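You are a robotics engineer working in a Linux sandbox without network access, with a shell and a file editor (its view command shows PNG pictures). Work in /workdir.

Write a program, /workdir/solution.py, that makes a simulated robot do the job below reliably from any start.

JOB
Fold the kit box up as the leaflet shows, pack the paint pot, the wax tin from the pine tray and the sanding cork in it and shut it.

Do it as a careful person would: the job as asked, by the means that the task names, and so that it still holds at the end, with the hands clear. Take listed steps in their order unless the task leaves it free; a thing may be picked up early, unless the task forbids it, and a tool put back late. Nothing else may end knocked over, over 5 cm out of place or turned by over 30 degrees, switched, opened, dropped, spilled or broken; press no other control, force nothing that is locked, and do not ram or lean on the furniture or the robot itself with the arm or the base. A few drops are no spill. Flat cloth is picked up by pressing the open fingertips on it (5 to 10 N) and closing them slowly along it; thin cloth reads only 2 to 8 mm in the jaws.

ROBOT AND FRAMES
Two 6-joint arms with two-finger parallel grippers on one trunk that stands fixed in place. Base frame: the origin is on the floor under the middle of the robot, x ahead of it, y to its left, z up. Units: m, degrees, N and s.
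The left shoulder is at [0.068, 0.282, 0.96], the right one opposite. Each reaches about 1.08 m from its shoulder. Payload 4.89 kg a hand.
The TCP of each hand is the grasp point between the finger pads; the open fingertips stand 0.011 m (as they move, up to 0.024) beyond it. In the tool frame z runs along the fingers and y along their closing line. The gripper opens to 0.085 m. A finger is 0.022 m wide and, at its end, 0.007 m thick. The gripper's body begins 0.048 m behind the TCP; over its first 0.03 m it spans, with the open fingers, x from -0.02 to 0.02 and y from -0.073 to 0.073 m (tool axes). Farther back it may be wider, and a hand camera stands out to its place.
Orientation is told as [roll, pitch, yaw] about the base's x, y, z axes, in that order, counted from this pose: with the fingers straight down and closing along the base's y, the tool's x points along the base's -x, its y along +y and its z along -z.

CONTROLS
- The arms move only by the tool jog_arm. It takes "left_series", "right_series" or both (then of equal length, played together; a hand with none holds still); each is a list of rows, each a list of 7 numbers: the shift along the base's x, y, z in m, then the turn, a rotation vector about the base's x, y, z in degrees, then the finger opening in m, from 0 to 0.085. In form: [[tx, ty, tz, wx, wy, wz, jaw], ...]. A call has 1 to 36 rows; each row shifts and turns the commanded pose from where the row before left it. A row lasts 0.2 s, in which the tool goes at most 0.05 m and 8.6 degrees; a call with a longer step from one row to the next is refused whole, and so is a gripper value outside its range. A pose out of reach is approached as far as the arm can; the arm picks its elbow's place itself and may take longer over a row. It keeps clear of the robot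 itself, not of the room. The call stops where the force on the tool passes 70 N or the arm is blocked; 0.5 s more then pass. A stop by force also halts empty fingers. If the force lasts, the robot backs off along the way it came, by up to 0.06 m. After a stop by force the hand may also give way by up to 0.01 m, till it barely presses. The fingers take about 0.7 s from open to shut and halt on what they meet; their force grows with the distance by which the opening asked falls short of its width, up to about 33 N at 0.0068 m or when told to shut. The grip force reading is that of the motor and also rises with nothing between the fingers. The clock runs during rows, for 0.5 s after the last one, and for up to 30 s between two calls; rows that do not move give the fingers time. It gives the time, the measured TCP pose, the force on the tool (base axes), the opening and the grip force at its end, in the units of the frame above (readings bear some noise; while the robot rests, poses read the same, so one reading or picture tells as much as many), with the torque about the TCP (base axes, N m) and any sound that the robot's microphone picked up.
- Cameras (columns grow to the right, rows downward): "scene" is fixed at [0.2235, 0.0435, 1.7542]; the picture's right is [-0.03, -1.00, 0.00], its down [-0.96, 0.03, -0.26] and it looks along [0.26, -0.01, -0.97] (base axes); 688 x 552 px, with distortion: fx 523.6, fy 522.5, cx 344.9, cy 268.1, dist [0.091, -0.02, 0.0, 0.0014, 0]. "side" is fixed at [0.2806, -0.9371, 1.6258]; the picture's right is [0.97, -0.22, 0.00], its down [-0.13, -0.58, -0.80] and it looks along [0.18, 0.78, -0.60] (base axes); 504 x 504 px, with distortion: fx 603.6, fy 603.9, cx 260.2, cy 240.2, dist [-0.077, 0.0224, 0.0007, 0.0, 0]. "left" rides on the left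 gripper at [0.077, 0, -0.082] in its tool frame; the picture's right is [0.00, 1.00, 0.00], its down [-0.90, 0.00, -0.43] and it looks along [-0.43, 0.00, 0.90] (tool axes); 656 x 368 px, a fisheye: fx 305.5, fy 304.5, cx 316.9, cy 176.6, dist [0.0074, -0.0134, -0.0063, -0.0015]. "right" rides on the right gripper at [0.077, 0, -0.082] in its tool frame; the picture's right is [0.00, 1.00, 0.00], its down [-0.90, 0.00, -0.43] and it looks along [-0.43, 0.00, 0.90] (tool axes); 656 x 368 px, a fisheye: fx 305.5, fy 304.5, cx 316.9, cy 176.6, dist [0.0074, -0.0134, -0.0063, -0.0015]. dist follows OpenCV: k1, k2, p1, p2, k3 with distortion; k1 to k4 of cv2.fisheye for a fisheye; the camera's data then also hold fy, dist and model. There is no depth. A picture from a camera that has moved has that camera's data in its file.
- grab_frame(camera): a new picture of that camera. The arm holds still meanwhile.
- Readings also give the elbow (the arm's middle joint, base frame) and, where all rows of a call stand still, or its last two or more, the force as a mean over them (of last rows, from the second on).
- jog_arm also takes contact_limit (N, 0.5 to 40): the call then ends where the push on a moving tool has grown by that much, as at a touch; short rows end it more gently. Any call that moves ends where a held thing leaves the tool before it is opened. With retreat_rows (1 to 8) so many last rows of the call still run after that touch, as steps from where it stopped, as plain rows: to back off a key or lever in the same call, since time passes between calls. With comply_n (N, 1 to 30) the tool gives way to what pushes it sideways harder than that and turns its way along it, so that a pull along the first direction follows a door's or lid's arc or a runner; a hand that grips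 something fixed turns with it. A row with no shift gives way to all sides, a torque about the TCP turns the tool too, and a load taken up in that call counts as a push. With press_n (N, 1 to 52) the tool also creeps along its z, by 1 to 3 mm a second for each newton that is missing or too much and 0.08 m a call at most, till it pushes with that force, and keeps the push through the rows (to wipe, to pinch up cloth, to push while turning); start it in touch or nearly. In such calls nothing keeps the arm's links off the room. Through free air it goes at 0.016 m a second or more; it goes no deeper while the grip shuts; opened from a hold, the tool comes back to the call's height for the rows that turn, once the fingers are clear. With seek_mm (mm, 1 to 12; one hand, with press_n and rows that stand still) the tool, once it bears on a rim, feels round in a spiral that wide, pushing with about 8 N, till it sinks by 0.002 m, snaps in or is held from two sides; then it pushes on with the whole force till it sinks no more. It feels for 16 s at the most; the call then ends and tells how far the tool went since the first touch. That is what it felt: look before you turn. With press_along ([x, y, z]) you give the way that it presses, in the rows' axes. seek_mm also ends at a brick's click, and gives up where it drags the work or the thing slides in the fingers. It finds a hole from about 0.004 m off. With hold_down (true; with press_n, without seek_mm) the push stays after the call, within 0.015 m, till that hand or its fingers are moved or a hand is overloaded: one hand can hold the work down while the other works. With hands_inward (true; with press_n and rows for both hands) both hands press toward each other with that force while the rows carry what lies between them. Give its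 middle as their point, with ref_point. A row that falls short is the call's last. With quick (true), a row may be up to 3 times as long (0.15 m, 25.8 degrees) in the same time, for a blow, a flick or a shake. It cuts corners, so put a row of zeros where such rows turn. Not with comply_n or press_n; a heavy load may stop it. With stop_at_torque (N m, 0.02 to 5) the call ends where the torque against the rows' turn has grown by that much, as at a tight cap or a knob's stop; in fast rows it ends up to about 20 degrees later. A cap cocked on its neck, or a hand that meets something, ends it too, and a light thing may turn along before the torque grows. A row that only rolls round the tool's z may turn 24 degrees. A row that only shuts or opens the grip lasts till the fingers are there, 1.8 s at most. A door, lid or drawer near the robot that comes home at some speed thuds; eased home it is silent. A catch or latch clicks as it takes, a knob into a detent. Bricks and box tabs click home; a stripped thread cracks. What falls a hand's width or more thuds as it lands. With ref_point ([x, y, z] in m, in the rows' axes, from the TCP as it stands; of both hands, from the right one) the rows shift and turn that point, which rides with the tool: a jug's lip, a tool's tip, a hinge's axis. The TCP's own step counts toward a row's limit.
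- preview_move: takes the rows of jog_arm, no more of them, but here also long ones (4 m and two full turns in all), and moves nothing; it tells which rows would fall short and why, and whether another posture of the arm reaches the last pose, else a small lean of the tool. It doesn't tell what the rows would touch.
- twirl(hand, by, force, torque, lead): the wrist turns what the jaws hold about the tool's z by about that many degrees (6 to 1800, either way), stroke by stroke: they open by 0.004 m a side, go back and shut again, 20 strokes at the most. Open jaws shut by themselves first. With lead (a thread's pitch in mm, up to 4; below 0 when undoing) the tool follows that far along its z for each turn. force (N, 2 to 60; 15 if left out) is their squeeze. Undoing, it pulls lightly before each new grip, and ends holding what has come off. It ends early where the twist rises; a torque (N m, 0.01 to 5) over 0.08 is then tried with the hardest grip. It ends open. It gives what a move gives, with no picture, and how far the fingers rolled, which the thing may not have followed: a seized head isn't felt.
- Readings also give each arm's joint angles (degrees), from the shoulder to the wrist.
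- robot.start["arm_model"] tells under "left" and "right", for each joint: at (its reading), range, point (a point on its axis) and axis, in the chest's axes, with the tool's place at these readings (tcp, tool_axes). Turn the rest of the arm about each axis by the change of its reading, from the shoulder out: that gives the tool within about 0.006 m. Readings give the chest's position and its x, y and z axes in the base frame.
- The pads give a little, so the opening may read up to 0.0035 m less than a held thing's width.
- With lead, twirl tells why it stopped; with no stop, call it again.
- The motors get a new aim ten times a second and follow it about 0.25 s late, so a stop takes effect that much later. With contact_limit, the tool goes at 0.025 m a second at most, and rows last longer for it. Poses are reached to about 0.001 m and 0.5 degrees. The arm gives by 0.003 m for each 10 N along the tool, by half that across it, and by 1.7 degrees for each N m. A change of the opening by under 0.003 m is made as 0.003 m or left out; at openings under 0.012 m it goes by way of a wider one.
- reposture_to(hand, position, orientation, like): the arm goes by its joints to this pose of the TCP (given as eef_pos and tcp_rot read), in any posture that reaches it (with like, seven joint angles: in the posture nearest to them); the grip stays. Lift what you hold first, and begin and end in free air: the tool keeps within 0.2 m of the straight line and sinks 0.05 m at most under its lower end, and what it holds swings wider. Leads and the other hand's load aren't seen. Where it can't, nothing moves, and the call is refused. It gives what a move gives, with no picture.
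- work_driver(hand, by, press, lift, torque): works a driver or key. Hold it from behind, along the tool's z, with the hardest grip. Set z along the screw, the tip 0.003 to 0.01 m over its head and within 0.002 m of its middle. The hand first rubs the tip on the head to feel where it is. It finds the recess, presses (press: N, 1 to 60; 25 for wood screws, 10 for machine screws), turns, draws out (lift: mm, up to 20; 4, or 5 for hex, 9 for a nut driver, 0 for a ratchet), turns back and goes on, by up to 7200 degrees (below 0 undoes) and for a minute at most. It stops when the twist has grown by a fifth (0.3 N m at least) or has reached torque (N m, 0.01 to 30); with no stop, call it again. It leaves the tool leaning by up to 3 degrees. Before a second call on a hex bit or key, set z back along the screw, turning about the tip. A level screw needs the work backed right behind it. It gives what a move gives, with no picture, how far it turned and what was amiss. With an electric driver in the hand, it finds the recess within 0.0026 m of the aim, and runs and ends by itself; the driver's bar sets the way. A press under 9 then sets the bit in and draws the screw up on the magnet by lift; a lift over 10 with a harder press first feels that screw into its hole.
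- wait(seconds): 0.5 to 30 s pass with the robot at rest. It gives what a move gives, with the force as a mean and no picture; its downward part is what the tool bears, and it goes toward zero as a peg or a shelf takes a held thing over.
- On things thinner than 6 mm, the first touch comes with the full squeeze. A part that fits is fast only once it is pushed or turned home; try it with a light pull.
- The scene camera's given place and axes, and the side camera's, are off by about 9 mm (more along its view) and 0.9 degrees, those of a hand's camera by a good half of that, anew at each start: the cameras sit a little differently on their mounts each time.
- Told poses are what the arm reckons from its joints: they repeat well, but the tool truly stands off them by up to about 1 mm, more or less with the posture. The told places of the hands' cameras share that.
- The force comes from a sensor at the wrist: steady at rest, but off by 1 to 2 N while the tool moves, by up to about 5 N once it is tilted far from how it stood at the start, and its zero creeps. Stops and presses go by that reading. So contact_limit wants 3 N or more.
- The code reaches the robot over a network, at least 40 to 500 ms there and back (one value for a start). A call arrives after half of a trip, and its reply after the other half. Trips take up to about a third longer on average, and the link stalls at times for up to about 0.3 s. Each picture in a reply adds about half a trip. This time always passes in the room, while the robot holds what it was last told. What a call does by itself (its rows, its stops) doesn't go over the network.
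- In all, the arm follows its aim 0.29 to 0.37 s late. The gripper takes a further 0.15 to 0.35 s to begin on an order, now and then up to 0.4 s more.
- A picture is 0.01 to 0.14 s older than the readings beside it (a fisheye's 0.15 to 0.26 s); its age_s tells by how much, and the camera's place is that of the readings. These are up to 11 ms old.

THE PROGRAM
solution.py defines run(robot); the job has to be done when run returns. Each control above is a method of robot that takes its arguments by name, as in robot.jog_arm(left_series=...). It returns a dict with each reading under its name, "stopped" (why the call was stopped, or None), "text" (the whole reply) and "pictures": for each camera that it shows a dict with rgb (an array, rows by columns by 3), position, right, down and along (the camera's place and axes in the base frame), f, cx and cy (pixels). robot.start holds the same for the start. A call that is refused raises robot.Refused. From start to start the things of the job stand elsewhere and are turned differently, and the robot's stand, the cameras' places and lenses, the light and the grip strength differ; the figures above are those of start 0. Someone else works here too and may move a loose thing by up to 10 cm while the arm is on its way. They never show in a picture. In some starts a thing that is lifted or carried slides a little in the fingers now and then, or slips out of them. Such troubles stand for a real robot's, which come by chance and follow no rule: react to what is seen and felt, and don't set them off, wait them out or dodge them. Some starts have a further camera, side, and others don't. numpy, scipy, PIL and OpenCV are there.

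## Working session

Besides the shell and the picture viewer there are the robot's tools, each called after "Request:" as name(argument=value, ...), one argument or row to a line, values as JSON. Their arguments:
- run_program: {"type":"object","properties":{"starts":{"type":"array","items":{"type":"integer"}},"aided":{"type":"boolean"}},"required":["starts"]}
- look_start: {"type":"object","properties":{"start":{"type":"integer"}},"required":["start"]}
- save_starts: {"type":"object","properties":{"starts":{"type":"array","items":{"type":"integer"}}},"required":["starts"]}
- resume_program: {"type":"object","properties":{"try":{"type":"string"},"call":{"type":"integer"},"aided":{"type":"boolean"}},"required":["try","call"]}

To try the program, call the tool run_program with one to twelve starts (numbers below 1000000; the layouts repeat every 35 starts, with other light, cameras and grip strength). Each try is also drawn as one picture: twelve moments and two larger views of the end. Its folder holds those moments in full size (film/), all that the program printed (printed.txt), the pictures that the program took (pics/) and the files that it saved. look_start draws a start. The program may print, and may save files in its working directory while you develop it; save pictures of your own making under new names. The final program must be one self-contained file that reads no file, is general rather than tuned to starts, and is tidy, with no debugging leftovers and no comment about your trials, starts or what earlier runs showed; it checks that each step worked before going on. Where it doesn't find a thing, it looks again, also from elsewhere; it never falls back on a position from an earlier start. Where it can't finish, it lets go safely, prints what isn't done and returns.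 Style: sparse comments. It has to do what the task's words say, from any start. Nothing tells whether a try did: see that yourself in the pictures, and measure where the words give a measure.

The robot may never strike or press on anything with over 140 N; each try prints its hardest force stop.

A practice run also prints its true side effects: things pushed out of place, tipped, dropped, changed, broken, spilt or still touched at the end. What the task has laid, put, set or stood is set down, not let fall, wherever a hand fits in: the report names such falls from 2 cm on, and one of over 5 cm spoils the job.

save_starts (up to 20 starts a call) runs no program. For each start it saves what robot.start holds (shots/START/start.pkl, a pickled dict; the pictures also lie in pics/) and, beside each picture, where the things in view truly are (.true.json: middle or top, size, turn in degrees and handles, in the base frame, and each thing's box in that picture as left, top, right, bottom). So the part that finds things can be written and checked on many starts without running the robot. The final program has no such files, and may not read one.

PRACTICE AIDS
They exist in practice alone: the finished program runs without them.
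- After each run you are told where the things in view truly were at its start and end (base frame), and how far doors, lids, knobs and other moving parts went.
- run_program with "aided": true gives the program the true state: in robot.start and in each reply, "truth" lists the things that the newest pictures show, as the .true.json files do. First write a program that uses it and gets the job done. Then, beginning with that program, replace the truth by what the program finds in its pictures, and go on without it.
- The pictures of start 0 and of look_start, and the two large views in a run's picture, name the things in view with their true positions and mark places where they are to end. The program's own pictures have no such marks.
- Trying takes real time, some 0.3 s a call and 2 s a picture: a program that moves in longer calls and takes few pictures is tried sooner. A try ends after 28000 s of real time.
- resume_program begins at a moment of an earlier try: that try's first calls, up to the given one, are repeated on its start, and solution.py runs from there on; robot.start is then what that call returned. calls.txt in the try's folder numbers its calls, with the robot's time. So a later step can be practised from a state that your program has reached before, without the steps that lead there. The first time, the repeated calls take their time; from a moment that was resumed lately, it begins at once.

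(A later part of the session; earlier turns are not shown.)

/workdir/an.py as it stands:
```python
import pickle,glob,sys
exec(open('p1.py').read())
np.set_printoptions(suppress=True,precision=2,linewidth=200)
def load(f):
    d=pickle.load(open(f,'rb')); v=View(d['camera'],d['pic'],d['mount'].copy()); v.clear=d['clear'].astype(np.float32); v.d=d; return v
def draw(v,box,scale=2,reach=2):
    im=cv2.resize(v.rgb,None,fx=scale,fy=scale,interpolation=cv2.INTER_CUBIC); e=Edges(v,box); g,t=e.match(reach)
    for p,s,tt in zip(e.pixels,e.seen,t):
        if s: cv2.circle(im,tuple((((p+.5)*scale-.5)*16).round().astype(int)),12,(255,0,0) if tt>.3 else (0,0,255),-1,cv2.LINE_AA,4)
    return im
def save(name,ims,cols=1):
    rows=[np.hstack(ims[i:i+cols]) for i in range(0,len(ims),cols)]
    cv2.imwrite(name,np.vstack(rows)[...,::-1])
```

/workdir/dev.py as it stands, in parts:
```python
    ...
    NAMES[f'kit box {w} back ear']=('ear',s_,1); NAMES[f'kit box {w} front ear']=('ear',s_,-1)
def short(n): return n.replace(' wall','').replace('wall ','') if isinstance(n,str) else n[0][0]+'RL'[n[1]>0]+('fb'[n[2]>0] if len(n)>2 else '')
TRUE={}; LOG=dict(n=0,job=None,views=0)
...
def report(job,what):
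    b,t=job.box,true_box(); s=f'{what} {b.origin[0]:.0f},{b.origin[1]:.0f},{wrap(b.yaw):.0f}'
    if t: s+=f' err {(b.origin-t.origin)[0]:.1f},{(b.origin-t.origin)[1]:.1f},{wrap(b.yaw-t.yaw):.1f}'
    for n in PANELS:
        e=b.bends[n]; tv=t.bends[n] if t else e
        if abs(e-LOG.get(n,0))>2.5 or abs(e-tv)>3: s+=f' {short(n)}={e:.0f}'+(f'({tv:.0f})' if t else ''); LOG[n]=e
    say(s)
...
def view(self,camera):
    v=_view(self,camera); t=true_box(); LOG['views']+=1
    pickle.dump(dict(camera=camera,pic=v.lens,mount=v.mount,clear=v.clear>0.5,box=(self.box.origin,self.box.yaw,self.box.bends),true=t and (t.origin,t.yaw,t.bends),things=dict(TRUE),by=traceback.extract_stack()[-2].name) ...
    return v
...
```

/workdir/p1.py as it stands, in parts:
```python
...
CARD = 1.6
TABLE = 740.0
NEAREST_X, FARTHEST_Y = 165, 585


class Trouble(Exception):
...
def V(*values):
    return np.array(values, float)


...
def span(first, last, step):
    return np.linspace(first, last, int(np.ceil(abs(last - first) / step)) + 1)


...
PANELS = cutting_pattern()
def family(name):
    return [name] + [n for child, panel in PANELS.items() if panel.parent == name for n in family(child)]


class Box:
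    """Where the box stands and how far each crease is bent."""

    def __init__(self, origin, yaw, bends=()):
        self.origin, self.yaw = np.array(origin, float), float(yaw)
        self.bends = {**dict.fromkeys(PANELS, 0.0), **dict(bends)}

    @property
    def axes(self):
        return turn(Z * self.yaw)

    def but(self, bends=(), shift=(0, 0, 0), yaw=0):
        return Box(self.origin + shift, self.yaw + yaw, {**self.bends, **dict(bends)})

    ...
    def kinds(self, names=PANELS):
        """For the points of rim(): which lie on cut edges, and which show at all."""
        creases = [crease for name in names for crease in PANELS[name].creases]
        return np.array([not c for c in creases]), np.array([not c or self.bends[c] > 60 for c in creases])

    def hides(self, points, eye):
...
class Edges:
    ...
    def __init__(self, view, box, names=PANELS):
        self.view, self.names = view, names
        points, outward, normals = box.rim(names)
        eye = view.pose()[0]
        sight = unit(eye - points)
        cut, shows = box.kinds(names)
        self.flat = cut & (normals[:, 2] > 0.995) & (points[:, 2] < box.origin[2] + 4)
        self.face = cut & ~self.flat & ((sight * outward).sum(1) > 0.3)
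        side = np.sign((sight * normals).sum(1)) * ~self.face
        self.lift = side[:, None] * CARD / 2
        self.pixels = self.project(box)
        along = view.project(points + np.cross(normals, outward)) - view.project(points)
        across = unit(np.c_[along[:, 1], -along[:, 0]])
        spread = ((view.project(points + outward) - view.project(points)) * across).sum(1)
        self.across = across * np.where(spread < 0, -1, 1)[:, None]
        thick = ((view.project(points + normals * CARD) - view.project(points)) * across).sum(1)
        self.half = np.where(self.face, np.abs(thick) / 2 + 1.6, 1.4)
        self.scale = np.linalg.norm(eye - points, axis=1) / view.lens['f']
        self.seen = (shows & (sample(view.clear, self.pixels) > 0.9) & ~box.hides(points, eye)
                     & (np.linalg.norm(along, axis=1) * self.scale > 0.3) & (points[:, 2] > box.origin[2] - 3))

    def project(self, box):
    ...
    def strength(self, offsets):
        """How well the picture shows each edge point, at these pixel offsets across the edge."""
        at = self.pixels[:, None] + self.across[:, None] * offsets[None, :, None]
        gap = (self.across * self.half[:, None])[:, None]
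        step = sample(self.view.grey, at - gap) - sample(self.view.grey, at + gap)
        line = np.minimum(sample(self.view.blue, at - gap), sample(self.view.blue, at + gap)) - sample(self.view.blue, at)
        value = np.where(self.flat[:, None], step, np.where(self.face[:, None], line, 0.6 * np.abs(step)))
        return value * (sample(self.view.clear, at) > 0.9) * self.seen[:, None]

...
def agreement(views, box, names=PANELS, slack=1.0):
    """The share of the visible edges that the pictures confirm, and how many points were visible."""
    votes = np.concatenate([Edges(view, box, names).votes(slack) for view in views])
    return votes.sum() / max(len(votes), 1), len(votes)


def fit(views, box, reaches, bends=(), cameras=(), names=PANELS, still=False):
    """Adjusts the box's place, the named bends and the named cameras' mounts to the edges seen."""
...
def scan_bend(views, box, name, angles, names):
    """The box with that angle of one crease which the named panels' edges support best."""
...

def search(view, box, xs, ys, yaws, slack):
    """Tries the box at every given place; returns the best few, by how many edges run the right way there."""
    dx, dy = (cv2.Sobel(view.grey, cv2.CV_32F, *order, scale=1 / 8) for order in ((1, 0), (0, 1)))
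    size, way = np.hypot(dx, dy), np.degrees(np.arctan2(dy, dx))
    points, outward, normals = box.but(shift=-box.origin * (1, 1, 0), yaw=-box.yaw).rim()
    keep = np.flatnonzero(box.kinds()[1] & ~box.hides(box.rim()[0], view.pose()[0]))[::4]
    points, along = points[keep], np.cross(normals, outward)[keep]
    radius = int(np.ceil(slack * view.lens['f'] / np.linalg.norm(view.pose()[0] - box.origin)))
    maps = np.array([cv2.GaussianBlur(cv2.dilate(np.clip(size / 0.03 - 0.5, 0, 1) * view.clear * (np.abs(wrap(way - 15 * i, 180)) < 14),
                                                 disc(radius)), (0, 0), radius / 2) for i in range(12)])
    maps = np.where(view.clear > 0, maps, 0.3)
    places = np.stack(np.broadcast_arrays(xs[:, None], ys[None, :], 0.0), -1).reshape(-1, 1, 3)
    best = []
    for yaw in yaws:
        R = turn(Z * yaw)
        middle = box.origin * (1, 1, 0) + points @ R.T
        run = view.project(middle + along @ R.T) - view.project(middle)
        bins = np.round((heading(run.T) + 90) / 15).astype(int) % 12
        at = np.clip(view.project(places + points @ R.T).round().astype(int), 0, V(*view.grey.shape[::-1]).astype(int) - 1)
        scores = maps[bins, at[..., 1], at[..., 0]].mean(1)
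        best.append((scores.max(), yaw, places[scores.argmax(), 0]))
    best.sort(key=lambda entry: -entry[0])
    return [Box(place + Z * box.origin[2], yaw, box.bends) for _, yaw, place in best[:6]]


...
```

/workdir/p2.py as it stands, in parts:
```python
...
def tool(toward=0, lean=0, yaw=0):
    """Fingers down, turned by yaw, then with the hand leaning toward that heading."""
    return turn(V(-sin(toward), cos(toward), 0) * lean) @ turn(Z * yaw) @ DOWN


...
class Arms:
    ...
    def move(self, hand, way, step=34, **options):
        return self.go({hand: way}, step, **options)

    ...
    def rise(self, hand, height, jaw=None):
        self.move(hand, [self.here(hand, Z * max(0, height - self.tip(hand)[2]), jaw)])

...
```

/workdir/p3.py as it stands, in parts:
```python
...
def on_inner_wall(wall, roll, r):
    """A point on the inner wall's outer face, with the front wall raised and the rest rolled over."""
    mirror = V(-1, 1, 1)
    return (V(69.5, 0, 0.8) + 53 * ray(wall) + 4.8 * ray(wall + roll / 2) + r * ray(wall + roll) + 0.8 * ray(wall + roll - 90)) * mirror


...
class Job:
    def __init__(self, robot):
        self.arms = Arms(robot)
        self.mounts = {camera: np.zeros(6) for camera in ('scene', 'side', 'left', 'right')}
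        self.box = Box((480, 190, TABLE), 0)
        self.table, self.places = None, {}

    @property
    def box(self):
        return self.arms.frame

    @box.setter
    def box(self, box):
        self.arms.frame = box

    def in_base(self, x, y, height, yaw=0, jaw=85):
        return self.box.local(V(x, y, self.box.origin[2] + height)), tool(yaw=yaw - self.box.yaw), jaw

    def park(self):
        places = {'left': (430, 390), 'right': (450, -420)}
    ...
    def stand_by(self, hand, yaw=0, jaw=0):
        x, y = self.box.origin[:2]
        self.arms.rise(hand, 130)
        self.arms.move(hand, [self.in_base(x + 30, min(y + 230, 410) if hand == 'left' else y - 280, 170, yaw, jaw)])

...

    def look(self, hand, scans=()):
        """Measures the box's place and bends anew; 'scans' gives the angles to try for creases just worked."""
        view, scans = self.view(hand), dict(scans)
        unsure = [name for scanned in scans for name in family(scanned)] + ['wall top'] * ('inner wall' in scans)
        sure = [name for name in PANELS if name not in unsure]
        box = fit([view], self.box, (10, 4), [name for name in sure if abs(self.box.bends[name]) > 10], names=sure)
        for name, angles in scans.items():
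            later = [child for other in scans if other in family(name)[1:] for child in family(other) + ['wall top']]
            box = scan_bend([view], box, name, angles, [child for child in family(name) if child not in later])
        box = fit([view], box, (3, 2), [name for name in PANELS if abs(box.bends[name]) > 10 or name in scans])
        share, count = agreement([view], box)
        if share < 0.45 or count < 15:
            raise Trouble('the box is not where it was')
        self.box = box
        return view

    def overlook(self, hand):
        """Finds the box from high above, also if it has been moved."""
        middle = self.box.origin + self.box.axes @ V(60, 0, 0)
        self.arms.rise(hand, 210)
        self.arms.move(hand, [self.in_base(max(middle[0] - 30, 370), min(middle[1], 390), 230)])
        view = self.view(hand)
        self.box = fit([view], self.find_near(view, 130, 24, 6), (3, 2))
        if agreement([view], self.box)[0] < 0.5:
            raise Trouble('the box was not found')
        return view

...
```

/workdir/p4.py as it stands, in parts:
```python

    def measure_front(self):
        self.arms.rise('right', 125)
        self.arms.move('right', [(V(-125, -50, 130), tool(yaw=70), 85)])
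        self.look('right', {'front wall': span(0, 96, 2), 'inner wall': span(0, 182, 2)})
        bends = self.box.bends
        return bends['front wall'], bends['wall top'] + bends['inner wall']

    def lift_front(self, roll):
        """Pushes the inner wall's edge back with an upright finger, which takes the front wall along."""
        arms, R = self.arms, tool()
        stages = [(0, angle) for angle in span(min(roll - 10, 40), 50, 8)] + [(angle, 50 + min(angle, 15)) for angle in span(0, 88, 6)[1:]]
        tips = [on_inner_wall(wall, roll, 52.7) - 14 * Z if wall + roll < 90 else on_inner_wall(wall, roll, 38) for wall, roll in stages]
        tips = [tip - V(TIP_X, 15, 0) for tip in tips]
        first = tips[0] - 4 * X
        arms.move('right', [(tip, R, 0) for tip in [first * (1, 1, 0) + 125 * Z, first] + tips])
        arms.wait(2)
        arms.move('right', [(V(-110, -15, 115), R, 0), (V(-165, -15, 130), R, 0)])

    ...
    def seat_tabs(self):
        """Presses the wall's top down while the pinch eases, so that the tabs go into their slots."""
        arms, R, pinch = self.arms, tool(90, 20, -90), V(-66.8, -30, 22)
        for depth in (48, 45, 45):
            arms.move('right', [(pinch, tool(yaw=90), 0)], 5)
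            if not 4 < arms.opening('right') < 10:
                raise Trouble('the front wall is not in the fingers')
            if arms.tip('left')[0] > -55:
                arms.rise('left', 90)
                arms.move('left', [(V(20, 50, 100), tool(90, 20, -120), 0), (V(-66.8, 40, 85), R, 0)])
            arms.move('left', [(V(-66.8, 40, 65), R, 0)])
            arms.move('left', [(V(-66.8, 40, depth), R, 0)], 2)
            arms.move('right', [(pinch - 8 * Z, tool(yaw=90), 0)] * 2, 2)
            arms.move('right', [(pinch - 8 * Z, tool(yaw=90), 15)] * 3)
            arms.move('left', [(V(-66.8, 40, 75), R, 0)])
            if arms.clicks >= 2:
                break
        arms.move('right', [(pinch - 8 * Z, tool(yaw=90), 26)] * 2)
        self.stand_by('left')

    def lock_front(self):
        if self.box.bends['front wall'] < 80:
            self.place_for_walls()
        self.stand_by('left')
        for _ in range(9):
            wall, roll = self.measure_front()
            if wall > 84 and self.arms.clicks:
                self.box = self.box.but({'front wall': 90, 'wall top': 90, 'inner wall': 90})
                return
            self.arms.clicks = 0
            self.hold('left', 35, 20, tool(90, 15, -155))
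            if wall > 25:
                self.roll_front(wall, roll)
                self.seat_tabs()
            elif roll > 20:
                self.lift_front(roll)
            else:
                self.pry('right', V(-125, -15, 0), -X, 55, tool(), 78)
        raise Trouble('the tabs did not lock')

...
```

```bash
cd /workdir && cut -c1-200 runs/035_start16/printed.txt | head -42; tail -8 runs/035_start16/calls.txt | cut -c1-250
```

```text
[6 9s] overl 524,166,99 err 1.5,-0.4,-0.2
[12 22s] overl 523,166,99 err 1.4,-0.3,-0.2
[27 45s] calib 522,168,99 err 0.4,2.0,-0.3
[27 45s] left [ 3.  -1.4 -2.7 -0.3 -0.2 -0. ] z 740.1
[29 50s] == survey
[29 50s] 240.0
[35 58s] overl 522,168,99 err 0.4,1.9,-0.3
[47 88s] overl 487,154,5 err 0.6,1.2,-0.1
[58 111s] overl 469,161,-0 err 0.9,0.9,-0.1
[63 122s] overr 466,153,0 err -2.0,-7.0,0.4
[78 146s] calib 466,160,0 err -2.0,-0.3,0.2
[78 146s] right [ 7.4  0.6  0.6  0.  -0.2  0.2] z 740.1
[78 146s] == lay_out
[90 167s] lookl 469,161,0 err 0.6,0.8,0.1
[100 184s] lookl 469,160,0 err 0.7,1.4,0.0 sL=34(35)
[105 203s] lookl 469,160,-0 err 0.9,1.5,-0.1 sL=83(84)
[118 224s] lookr 466,159,0 err -2.0,0.2,0.1
[128 241s] lookr 466,160,0 err -2.1,0.6,0.1 sR=34(36)
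[133 260s] lookr 466,160,0 err -1.8,0.7,0.2 sR=84(85)
[133 260s] == raise_sides
[144 276s] lookr 467,159,0 err -1.4,-0.5,0.2
[161 338s] lookr 467,160,0 err -1.4,0.6,0.2 sR=79(79) eRb=91(89) eRf=89(89)
[172 357s] lookl 469,161,0 err 0.9,1.1,0.1 eLb=-4(-1)
[189 420s] lookl 469,161,0 err 0.9,0.9,0.1 sL=78(78) eLb=92(89) eLf=90(90)
[189 420s] == turn_ears_in
[196 430s] lookr 465,159,0 err -1.8,0.4,0.3 eLb=92(89) eRb=93(89)
[213 467s] lookr 467,159,1 err -2.2,0.0,0.5 inner=33(35) eLb=92(89) eRb=93(89)
[220 486s] lookr 467,159,0 err -2.4,-0.0,0.5 front=43(41) top=3(1) inner=31(35) eLb=92(89) eRb=93(89)
[230 513s] jog_arm  ['heard: click, click']
[238 527s] lookr 466,159,1 err -1.8,-1.2,0.6 front=91(90) top=26(88) inner=64(92) sL=87(89) eLb=92(89) eLf=94(90) sR=79(89) eRb=102(89) eRf=84(90)
[238 527s] == lock_front
[244 538s] overl 469,160,0 err 0.5,0.4,0.1 top=90(88) inner=90(92) eLb=92(89) eLf=94(90) sR=79(89) eRb=102(89) eRf=84(90)
[253 560s] overl 382,175,-0 err 0.6,1.0,-0.2 top=90(86) inner=90(93) eLb=92(89) eLf=94(90) sR=79(89) eRb=102(89) eRf=84(90)
[264 582s] lookr 380,174,0 err -0.9,-0.4,0.1 top=90(86) inner=90(93) eLb=92(89) eLf=94(90) sR=79(89) eRb=102(89) eRf=84(90)
[275 601s] lookr 380,175,-0 err -1.4,-0.5,-0.2 top=90(86) inner=90(93) flap=35(34) eLb=92(89) eLf=94(90) sR=79(89) eRb=102(89) eRf=84(90)
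[280 611s] lookr 380,174,-0 err -1.4,-1.0,-0.1 top=90(86) inner=90(93) flap=52(52) eLb=92(89) eLf=94(90) sR=79(89) eRb=102(89) eRf=84(90)
[292 630s] lookr 379,175,-0 err -0.7,0.0,-0.3 front=81(90) top=85(86) inner=96(93) sL=92(89) eLb=88(89) eLf=94(90) sR=89(89) eRb=91(89) eRf=77(90)
[302 647s] lookr 379,175,-0 err -0.6,-0.0,-0.3 front=82(90) top=79(86) inner=101(93) eLf=94(90) wR=35(36) eRf=78(90)
[307 666s] lookr 380,175,-0 err -0.0,-0.3,-0.3 front=81(90) top=81(86) inner=100(93) eLf=94(90) wR=85(86) eRf=79(90)
[318 684s] lookl 382,176,0 err 1.8,0.5,0.1 front=81(90) top=82(86) inner=99(93) sL=87(89) eLb=91(89) eLf=94(90) sR=94(89) eRb=88(89) eRf=79(90)
[329 702s] lookl 384,176,0 err 3.6,0.8,0.1 front=81(90) top=79(86) inner=104(93) flap=56(52) wL=30(36) eLb=93(89) eLf=95(90) sR=94(89) eRf=79(90)
[334 720s] lookl 385,175,-0 err 4.5,0.5,-0.0 front=79(90) top=77(86) inner=106(93) flap=56(52) wL=55(85) eLb=94(89) eLf=93(90) sR=95(89) eRb=91(89) eRf=79(90)
390 846.8 s jog_arm
391 848.1 s wait
392 848.4 s grab_frame
393 850.7 s jog_arm
394 852.7 s jog_arm
395 854.6 s jog_arm
396 856.4 s jog_arm
397 856.7 s grab_frame
```

View /workdir/runs/035_start16/film.png

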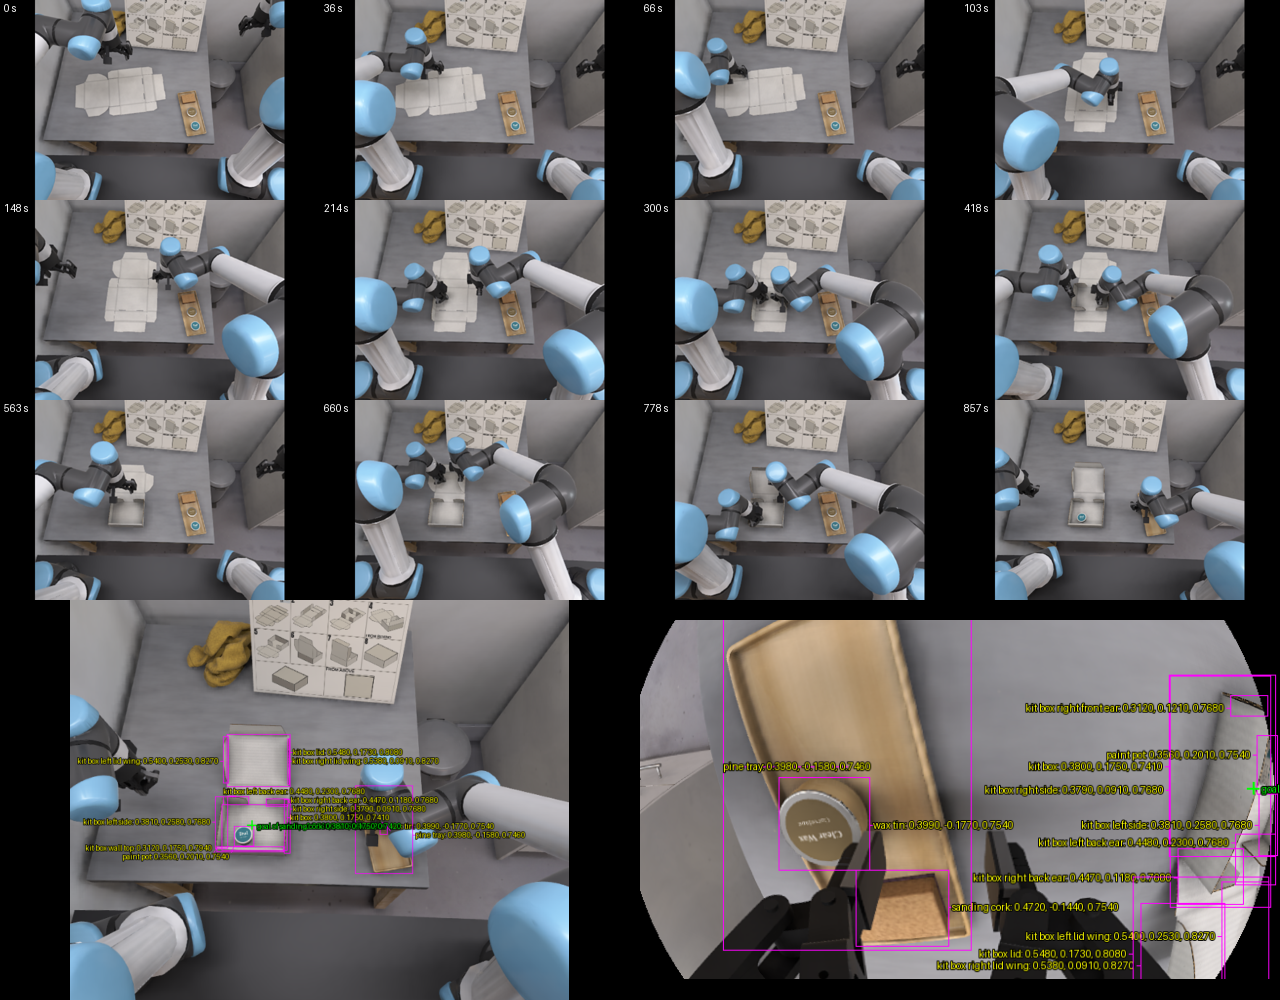

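```bash
cd /workdir && cat > t4.py <<'EOF'
exec(open('an.py').read())
LOCK=[n for n in family('front wall')+family(('side',1))+family(('side',-1))]
ims=[]
for f in sorted(glob.glob('runs/035_start16/v*.pkl')):
    v=load(f)
    if int(f[-7:-4])<238 or v.camera=='scene' or v.d['by'] not in('look',): continue
    t=Box(*v.d['true']).but({n:89.5 for n in LOCK})
    b=fit([v],t.but(shift=V(2,-2,0)),(10,4,3,2),[])
    sh,c=agreement([v],b)
    per={n:agreement([v],b,[n]) for n in PANELS if n!='floor'}
    print(f[-7:-4],v.camera,(b.origin-t.origin)[:2],round(b.yaw-t.yaw,1),round(sh,2),c,' '.join(f"{n if isinstance(n,str) else n[0][0]+str(n[1:])}:{s:.1f}/{k}".replace(', ','').replace(',)',')') for n,(s,k) in per.items() if k>3 and s<0.6))
    if f[-7:-4] in('238','334','378','385'): ims.append(draw(v,b,1.3))
save('a.png',ims,2)
EOF
python3 t4.py
```

```text
238 right [-1.61 -0.28] 0.3 0.68 301 front wall:0.2/25 s(1):0.6/32 e(1-1):0.0/9 e(-11):0.5/23 e(-1-1):0.1/9
264 right [-0.95 -0.53] 0.1 0.98 101 
275 right [-1.65 -0.54] -0.2 0.95 93 
280 right [-1.45 -1.05] -0.1 0.97 102 
292 right [-1.73 -0.55] -0.0 0.78 276 flap:0.4/18 s(1):0.0/14 e(11):0.5/9 s(-1):0.5/33
302 right [-2.08 -0.42] -0.3 0.77 245 flap:0.4/13 s(1):0.0/8 s(-1):0.5/33
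307 right [-1.97 -0.64] -0.1 0.69 283 lid:0.4/22 flap:0.4/18 s(1):0.0/14 e(11):0.1/9 s(-1):0.5/33
318 left [0.56 2.42] -0.6 0.71 218 flap:0.3/20 s(1):0.2/33 s(-1):0.0/10 e(-11):0.0/5
329 left [0.01 1.87] -0.4 0.66 180 flap:0.2/15 s(1):0.2/33 s(-1):0.0/4
334 left [0.13 1.55] -0.6 0.64 228 flap:0.2/19 s(1):0.2/33 s(-1):0.0/10 e(-11):0.0/5
339 left [0.56 2.2 ] -0.6 0.61 228 lid:0.4/22 flap:0.3/19 s(1):0.3/33 s(-1):0.0/11 e(-11):0.1/6
345 right [-1.63 -0.74] -0.2 0.71 443 s(1):0.3/28 w(1):0.2/34 e(1-1):0.0/9 e(-1-1):0.0/9
360 right [-2.62 -1.2 ] 1.0 0.73 344 back wall:0.0/13 s(1):0.1/11 w(1):0.2/23 e(-1-1):0.0/9
378 right [-2.18  0.39] 0.7 0.65 180 front wall:0.1/23 e(11):0.5/18 e(1-1):0.1/9 e(-1-1):0.0/9
385 right [-2.46  0.2 ] 0.6 0.78 317 lid:0.3/40 e(1-1):0.0/9 e(-1-1):0.0/9
```

View /workdir/a.png

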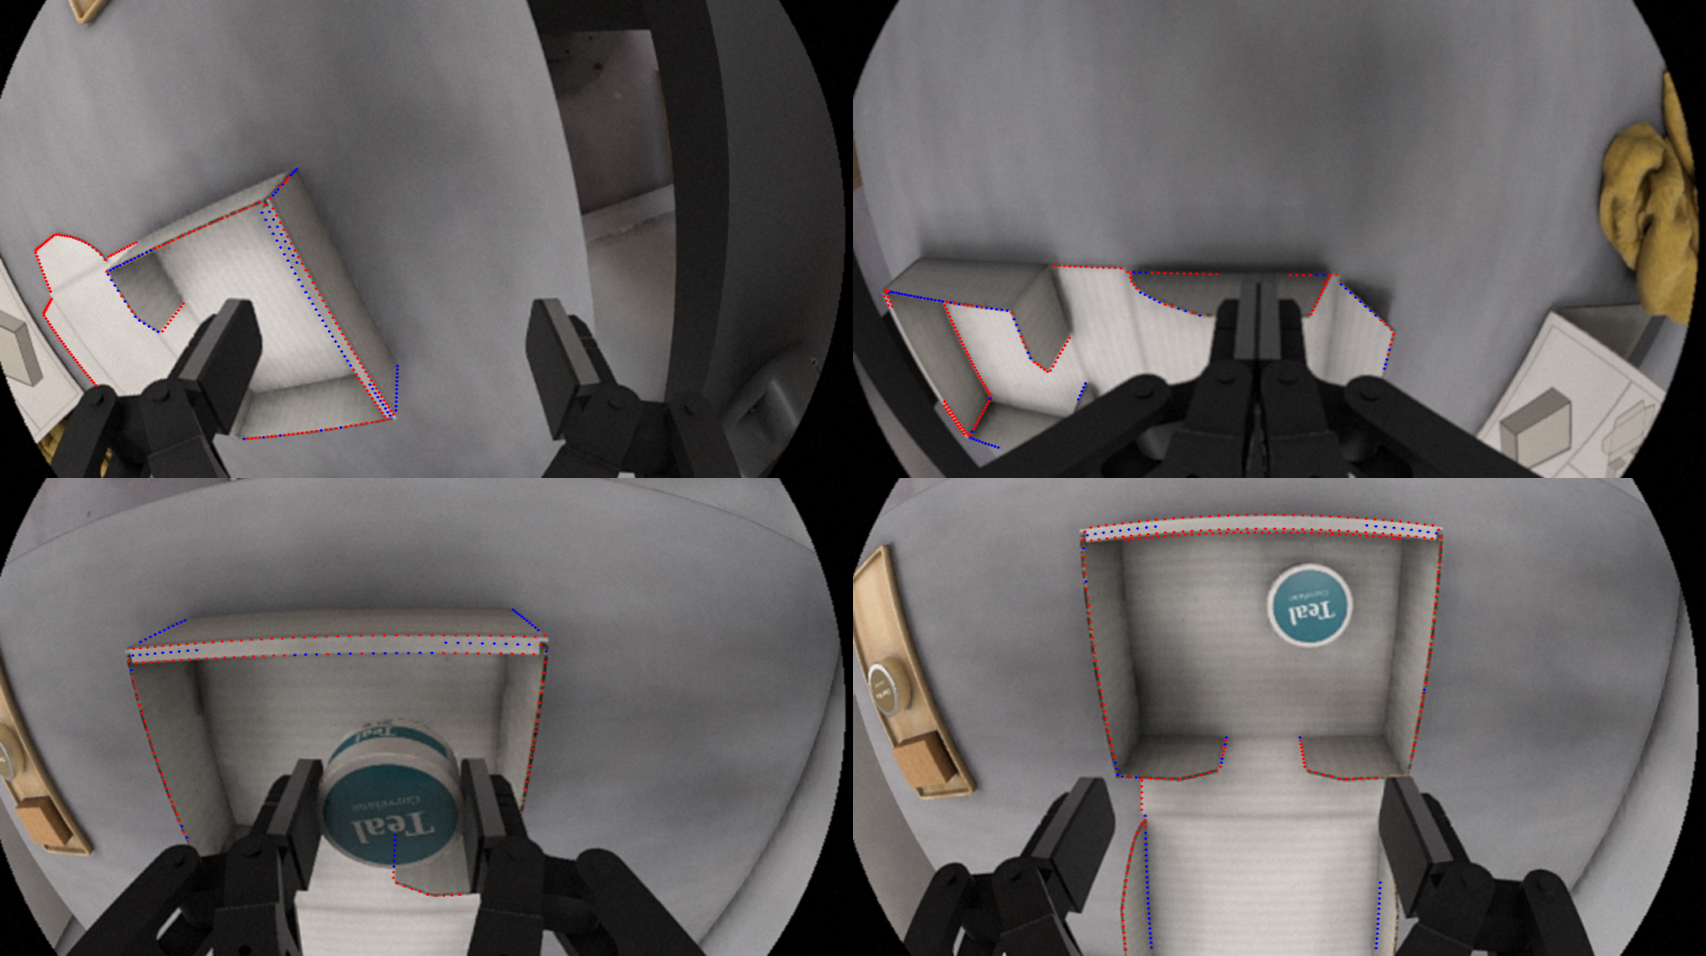

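```bash
cd /workdir && cat > ed.py <<'EOF'
def sub(f,a,b):
    s=open(f).read(); assert s.count(a)==1,(f,s.count(a),a[:60]); open(f,'w').write(s.replace(a,b))
def cut(f,a,b,new):
    s=open(f).read(); i=s.index(a); j=s.index(b,i) if b else len(s); open(f,'w').write(s[:i]+new+s[j:])
EOF
python3 - <<'EOF'
from ed import *
sub('p1.py','''        creases = [crease for name in names for crease in PANELS[name].creases]
        return np.array([not c for c in creases]), np.array([not c or self.bends[c] > 60 for c in creases])
''','''        creases = [(name, crease) for name in names for crease in PANELS[name].creases]
        shows = [self.bends[crease] > 60 if crease else not (self.locked and name in ROLLED_IN) for name, crease in creases]
        return np.array([not crease for _, crease in creases]), np.array(shows)
''')
sub('p1.py','''    def but(self''','''    @property
    def locked(self):
        return all(self.bends[name] == UPRIGHT for name in WALLS)

    def but(self''')
sub('p1.py','''class Box:
''','''WALLS = family('front wall') + family(('side', 1)) + family(('side', -1))
ROLLED_IN = [('ear', 1, -1), ('ear', -1, -1), 'inner wall']
UPRIGHT = 89.5


class Box:
''')
sub('p1.py','''        self.face = cut & ~self.flat & ((sight * outward).sum(1) > 0.3)
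''','''        self.scale = np.linalg.norm(eye - points, axis=1) / view.lens['f']
        self.face = cut & ~self.flat & ((sight * outward).sum(1) > 0.3) & (self.scale < FAR)
        shows &= cut | ((sight * normals).sum(1) < 0)
''')
sub('p1.py','''        self.scale = np.linalg.norm(eye - points, axis=1) / view.lens['f']
        self.seen''','''        self.seen''')
sub('p1.py',"TABLE = 740.0\n","TABLE = 740.0\nFAR = 99\n")
cut('p3.py','    def look(self','    def overlook(','''    def look(self, hand, scans=()):
        view = self.view(hand)
        self.box = measure(view, self.box, dict(scans))
        return view

''')
sub('p1.py','def search(view','''def measure(view, box, scans):
    """The box's place and bends, measured anew; 'scans' gives the angles to try for creases just worked."""
    unsure = [name for scanned in scans for name in family(scanned)] + ['wall top'] * ('inner wall' in scans)
    loose = [name for name in PANELS if not (box.locked and name in WALLS)]
    sure = [name for name in PANELS if name not in unsure]
    box = fit([view], box, (10, 4), names=sure)
    for name, angles in scans.items():
        later = [child for other in scans if other in family(name)[1:] for child in family(other) + ['wall top']]
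        box = scan_bend([view], box, name, angles, [child for child in family(name) if child not in later])
    bent = [name for name in loose if name in scans or abs(box.bends[name]) > 10 and agreement([view], box, [name])[1] > 12]
    box = fit([view], box, (4, 2), bent)
    share, count = agreement([view], box)
    if share < 0.45 or count < 15:
        raise Trouble('the box is not where it was')
    return box


def search(view''')
sub('p4.py',"self.box.but({'front wall': 90, 'wall top': 90, 'inner wall': 90})","self.box.but(dict.fromkeys(WALLS, UPRIGHT))")
sub('dev.py',"def short(n)","SCANS={}\n_look=Job.look\ndef look(self,hand,scans=()):\n    SCANS.update(dict(scans))\n    try: return _look(self,hand,scans)\n    finally: SCANS.clear()\nJob.look=look\ndef short(n)")
sub('dev.py',"things=dict(TRUE),","things=dict(TRUE),scans=dict(SCANS),")
sub('dev.py',"if abs(e-LOG.get(n,0))>2.5 or abs(e-tv)>3:","if (abs(e-LOG.get(n,0))>4 or abs(e-tv)>5) and not (b.locked and n in WALLS):")
EOF
cat > t4.py <<'EOF'
exec(open('an.py').read())
S={}
for n in(90,100,105): S[n]={('side',1):span(0,110,2)}
for n in(118,128,133): S[n]={('side',-1):span(0,110,2)}
for n in(144,161): S[n]={('ear',-1,e):span(-10,130,3) for e in(-1,1)}
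for n in(172,189): S[n]={('ear',1,e):span(-10,130,3) for e in(-1,1)}
for n in(196,213,220,238): S[n]={'front wall': span(0, 96, 2), 'inner wall': span(0, 182, 2)}
for n in(264,275,280): S[n]={'flap':span(0,110,2)}
for n in(292,302,307): S[n]={('wing',-1):span(0,110,2)}
for n in(318,329,334,339): S[n]={('wing',1):span(0,110,2)}
for n in(345,360): S[n]={'back wall':span(0,80,2)}
S[378]={};S[385]={}
for FAR in (99,0.85):
  box=None; print('FAR',FAR)
  for n,sc in S.items():
    v=load(f'runs/035_start16/v{n:03d}.pkl'); t=Box(*v.d['true']); o=Box(*v.d['box'])
    if box is None: box=o
    if n==264: box=Box(o.origin,o.yaw,box.bends).but(dict.fromkeys(WALLS,UPRIGHT))
    box=measure(v,box,sc)
    print(n,(box.origin-t.origin)[:2].round(1),round(box.yaw-t.yaw,1),'%.2f'%agreement([v],box)[0],*[f'{k}={box.bends[k]:.0f}({t.bends[k]:.0f})'.replace(', ','').replace("'",'') for k in PANELS if abs(box.bends[k]-t.bends[k])>4 and not(box.locked and k in WALLS)],end=' | ')
  print()
EOF
python3 t4.py
```

```text
FAR 99
90 [0.6 0.8] 0.1 1.00 | 100 [0.7 1.4] 0.0 0.82 | 105 [0.9 1.5] -0.1 0.90 | 118 [-2.   0.2] 0.1 1.00 | 128 [-2.1  0.6] 0.1 0.83 | 133 [-1.8  0.7] 0.2 0.97 | 144 [-1.4 -0.5] 0.2 0.90 | 161 [-1.4  0.6] 0.2 0.86 | 172 [0.9 1.2] 0.1 0.95 | 189 [0.9 0.9] 0.1 0.83 (side1)=89(78) | 196 [-1.7  0.4] 0.3 0.80 | 213 [-2.2  0. ] 0.5 0.79 | 220 [-2.4 -0. ] 0.5 0.81 | Traceback (most recent call last):
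  File "/workdir/t4.py", line 19, in <module>
    box=measure(v,box,sc)
  File "<string>", line 361, in measure
Trouble: the box is not where it was
```

```bash
cd /workdir && python3 - <<'EOF'
from ed import *
cut('p1.py','def measure(view','def search(view','''def measure(view, box, scans):
    """The box's place and bends, measured anew; 'scans' gives the angles to try for creases just worked."""
    def bent(names):
        return [name for name in names if abs(box.bends[name]) > 10 and not (box.locked and name in WALLS)
                and agreement([view], box, [name])[1] > 12]

    unsure = [name for scanned in scans for name in family(scanned)] + ['wall top'] * ('inner wall' in scans)
    sure = [name for name in PANELS if name not in unsure]
    box = fit([view], box, (10, 4), bent(sure), names=sure)
    for name, angles in scans.items():
        later = [child for other in scans if other in family(name)[1:] for child in family(other) + ['wall top']]
        box = scan_bend([view], box, name, angles, [child for child in family(name) if child not in later])
    box = fit([view], box, (3, 2), [*scans, *bent(name for name in PANELS if name not in scans)])
    share, count = agreement([view], box)
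    if share < 0.4 or count < 15:
        raise Trouble('the box is not where it was')
    return box


''')
cut('p4.py','    def measure_front(','    def lift_front(','''    def measure_front(self):
        """Whether the front wall stands rolled in; else its bend, and the roll beyond it, are measured."""
        self.arms.rise('right', 125)
        self.arms.move('right', [(V(-125, -50, 130), tool(yaw=70), 85)])
        view = self.view('right')
        rolled = fit([view], self.box.but(dict.fromkeys(WALLS, UPRIGHT)), (10, 4, 2))
        if self.box.bends['front wall'] > 20 and agreement([view], rolled, ['wall top'])[0] > 0.45:
            self.box = rolled
            return True
        self.box = measure(view, self.box, {'front wall': span(0, 96, 2), 'inner wall': span(0, 182, 2)})
        return False

''')
cut('p4.py','            wall, roll = self.measure_front()','            self.arms.clicks = 0','''            if self.measure_front() and self.arms.clicks:
                return
            wall, roll = self.box.bends['front wall'], self.box.bends['wall top'] + self.box.bends['inner wall']
''')
sub('p4.py','''        self.stand_by('left')

    def lock_front''','''        self.stand_by('left')
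        self.box = self.box.but({('side', 1): 86, ('side', -1): 86})

    def lock_front''')
sub('t4.py',"    box=measure(v,box,sc)\n","""    if n==238:
        box=fit([v],box.but(dict.fromkeys(WALLS,UPRIGHT)),(10,4,2)); print('top',agreement([v],box,['wall top'])); continue
    if n==220: print('top',agreement([v],fit([v],box.but(dict.fromkeys(WALLS,UPRIGHT)),(10,4,2)),['wall top']))
    box=measure(v,box,sc)
""")
EOF
python3 t4.py
```

```text
FAR 99
90 [0.6 0.8] 0.1 1.00 | 100 [0.7 1.4] 0.0 0.82 | 105 [0.9 1.5] -0.1 0.90 | 118 [-2.   0.2] 0.1 1.00 | 128 [-2.1  0.6] 0.1 0.83 | 133 [-1.8  0.7] 0.2 0.97 | 144 [-1.4 -0.5] 0.2 0.90 | 161 [-1.4  0.5] 0.2 0.86 | 172 [0.9 1.1] 0.1 0.94 | 189 [0.9 0.9] 0.1 0.90 | 196 [-1.8  0.4] 0.3 0.80 | 213 [-2.2  0. ] 0.5 0.80 | top (np.float32(0.32197893), 80)
220 [-2.4 -0. ] 0.5 0.81 inner wall=31(35) | top (np.float32(0.72649604), 80)
264 [-0.9 -0.4] 0.1 0.98 | 275 [-1.4 -0.5] -0.2 0.76 | 280 [-1.4 -1. ] -0.1 0.97 | 292 [-1.5 -0.6] -0.0 0.80 | 302 [-2.  -0.9] 0.2 0.77 flap=47(52) | 307 [-1.7 -0.8] -0.0 0.75 | 318 [1.3 1.2] -0.2 0.65 | 329 [0.6 1.2] -0.1 0.60 | 334 [0.9 1.1] -0.5 0.56 | 339 [1.8 1.4] -0.1 0.59 | 345 [-1.6 -0.8] 0.0 0.72 | 360 [-2.4 -1.3] 0.9 0.73 | 378 [-2.2  0.4] 0.7 0.72 | 385 [-2.2  0.2] 0.6 0.91 | 
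FAR 0.85
90 [0.6 0.8] 0.1 1.00 | 100 [0.7 1.4] 0.0 0.82 | 105 [0.9 1.5] -0.1 0.90 | 118 [-2.   0.2] 0.1 1.00 | 128 [-2.1  0.6] 0.1 0.83 | 133 [-1.8  0.7] 0.2 0.97 | 144 [-1.4 -0.6] 0.2 0.93 | 161 [-1.4  0.5] 0.2 0.89 | 172 [0.9 1.1] 0.1 0.97 | 189 [0.9 0.9] 0.1 0.93 | 196 [-1.7  0.3] 0.3 0.92 | 213 [-2.3 -0.2] 0.6 0.90 | top (np.float32(0.32214063), 80)
220 [-2.3 -0.1] 0.5 0.91 | top (np.float32(0.72719544), 80)
264 [-0.9 -0.4] 0.1 0.98 | 275 [-1.4 -0.5] -0.2 0.76 | 280 [-1.4 -1. ] -0.1 0.97 | 292 [-1.7 -0.4] -0.1 0.96 | 302 [-1.8 -0.3] -0.2 0.91 | 307 [-2.1 -0.3] -0.3 0.91 | 318 [0.9 1.6] -0.4 0.73 | 329 [ 0.8 -0.1] 0.6 0.71 | 334 [-0.8  0.8] -0.3 0.64 flap=48(52) (wing1)=55(85) | 339 [0.2 2. ] -0.4 0.64 (wing1)=98(90) | 345 [-1.9  0.1] -0.4 0.88 | 360 [-2.8  0.3] 0.7 0.82 | 378 [-2.2  0.4] 0.7 0.72 | 385 [-2.3  0.1] 0.5 0.89 | 
```

```bash
cd /workdir && python3 - <<'EOF'
from ed import *
sub('p1.py'," & (self.scale < FAR)","")
sub('p1.py',"np.where(self.face[:, None], line, 0.6 * np.abs(step)))","np.where(self.face[:, None], np.maximum(line, FAR * np.abs(step)), 0.6 * np.abs(step)))")
sub('t4.py',"(99,0.85)","(0.3,0.45)")
EOF
python3 t4.py; cat > t5.py <<'EOF'
exec(open('an.py').read())
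FAR=0.4
v=load('runs/035_start16/v334.pkl'); t=Box(*v.d['true']).but(dict.fromkeys(WALLS,UPRIGHT)); b=fit([v],t,(6,3,2))
print([(a,'%.2f'%agreement([v],b.but({('wing',1):a}),[('wing',1)])[0]) for a in range(40,110,4)])
im=draw(v,b,4)[700:1200,700:1800]; raw=cv2.resize(v.rgb,None,fx=4,fy=4,interpolation=cv2.INTER_CUBIC)[700:1200,700:1800]
save('a.png',[im[100:400],raw[100:400]])
EOF
python3 t5.py
```

```text
FAR 0.3
90 [0.6 0.8] 0.1 1.00 | 100 [0.6 1.4] 0.0 0.83 | 105 [0.9 1.5] -0.1 0.99 | 118 [-2.   0.2] 0.1 1.00 | 128 [-2.1  0.5] 0.1 0.92 | 133 [-1.8  0.7] 0.2 0.98 | 144 [-1.4 -0.5] 0.2 0.92 | 161 [-1.4  0.6] 0.2 0.94 | 172 [0.9 1.2] 0.1 0.99 (ear11)=8(-1) | 189 [0.8 1. ] 0.1 0.98 | 196 [-1.7  0.3] 0.3 0.88 | 213 [-2.2 -0.2] 0.6 0.92 | top (np.float32(0.27873665), 80)
220 [-2.4 -0.3] 0.5 0.90 inner wall=31(35) | top (np.float32(0.7269679), 80)
264 [-0.9 -0.4] 0.1 0.98 | 275 [-1.5 -0.5] -0.2 0.96 | 280 [-1.4 -0.9] -0.2 0.97 | 292 [-1.7 -0.2] -0.2 0.96 | 302 [-2.1 -0.4] -0.1 0.96 | 307 [-2.3 -0.4] -0.2 0.91 | 318 [0.9 1. ] -0.2 0.84 | 329 [0.  0.9] -0.0 0.81 | 334 [-0.   0.7] -0.2 0.80 | 339 [0.1 1.2] -0.1 0.81 | 345 [-1.6 -0.8] -0.0 0.82 | 360 [-2.5 -1. ] 0.9 0.82 | 378 [-2.2  0.4] 0.7 0.72 | 385 [-2.2  0.1] 0.6 0.94 | 
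FAR 0.45
90 [0.6 0.8] 0.1 1.00 | 100 [0.6 1.4] 0.0 0.83 | 105 [0.9 1.5] -0.1 0.99 | 118 [-2.   0.2] 0.1 1.00 | 128 [-2.   0.5] 0.1 0.92 | 133 [-1.8  0.7] 0.2 0.98 | 144 [-1.4 -0.5] 0.2 0.93 | 161 [-1.4  0.6] 0.2 0.95 | 172 [0.8 1.2] 0.1 1.00 | 189 [0.8 1. ] 0.1 0.99 | 196 [-1.2  0.3] 0.3 0.94 inner wall=-4(-0) | 213 [-2.1 -0.3] 0.6 0.97 | top (np.float32(0.27580875), 80)
220 [-2.3 -0.1] 0.5 0.95 inner wall=31(35) | top (np.float32(0.72687274), 80)
264 [-0.9 -0.4] 0.1 0.98 | 275 [-1.5 -0.4] -0.2 1.00 | 280 [-1.5 -1. ] -0.1 0.98 | 292 [-2.3 -0.2] -0.2 0.99 | 302 [-2.3 -0.3] -0.1 0.97 | 307 [-2.5 -0.3] -0.3 0.94 | 318 [0.8 1.1] -0.2 0.89 | 329 [0.1 1. ] -0.1 0.86 | 334 [-0.   0.7] -0.2 0.86 | 339 [0.2 1.4] -0.2 0.87 | 345 [-1.6 -0.8] -0.1 0.87 | 360 [-2.6 -1. ] 0.9 0.84 | 378 [-2.   0.2] 0.5 0.74 | 385 [-2.2 -0.1] 0.6 0.95 | 
[(40, '0.27'), (44, '0.33'), (48, '0.56'), (52, '0.89'), (56, '0.77'), (60, '0.67'), (64, '0.26'), (68, '0.22'), (72, '0.25'), (76, '0.38'), (80, '0.57'), (84, '0.97'), (88, '1.00'), (92, '0.62'), (96, '0.54'), (100, '0.48'), (104, '0.46'), (108, '0.42')]
```

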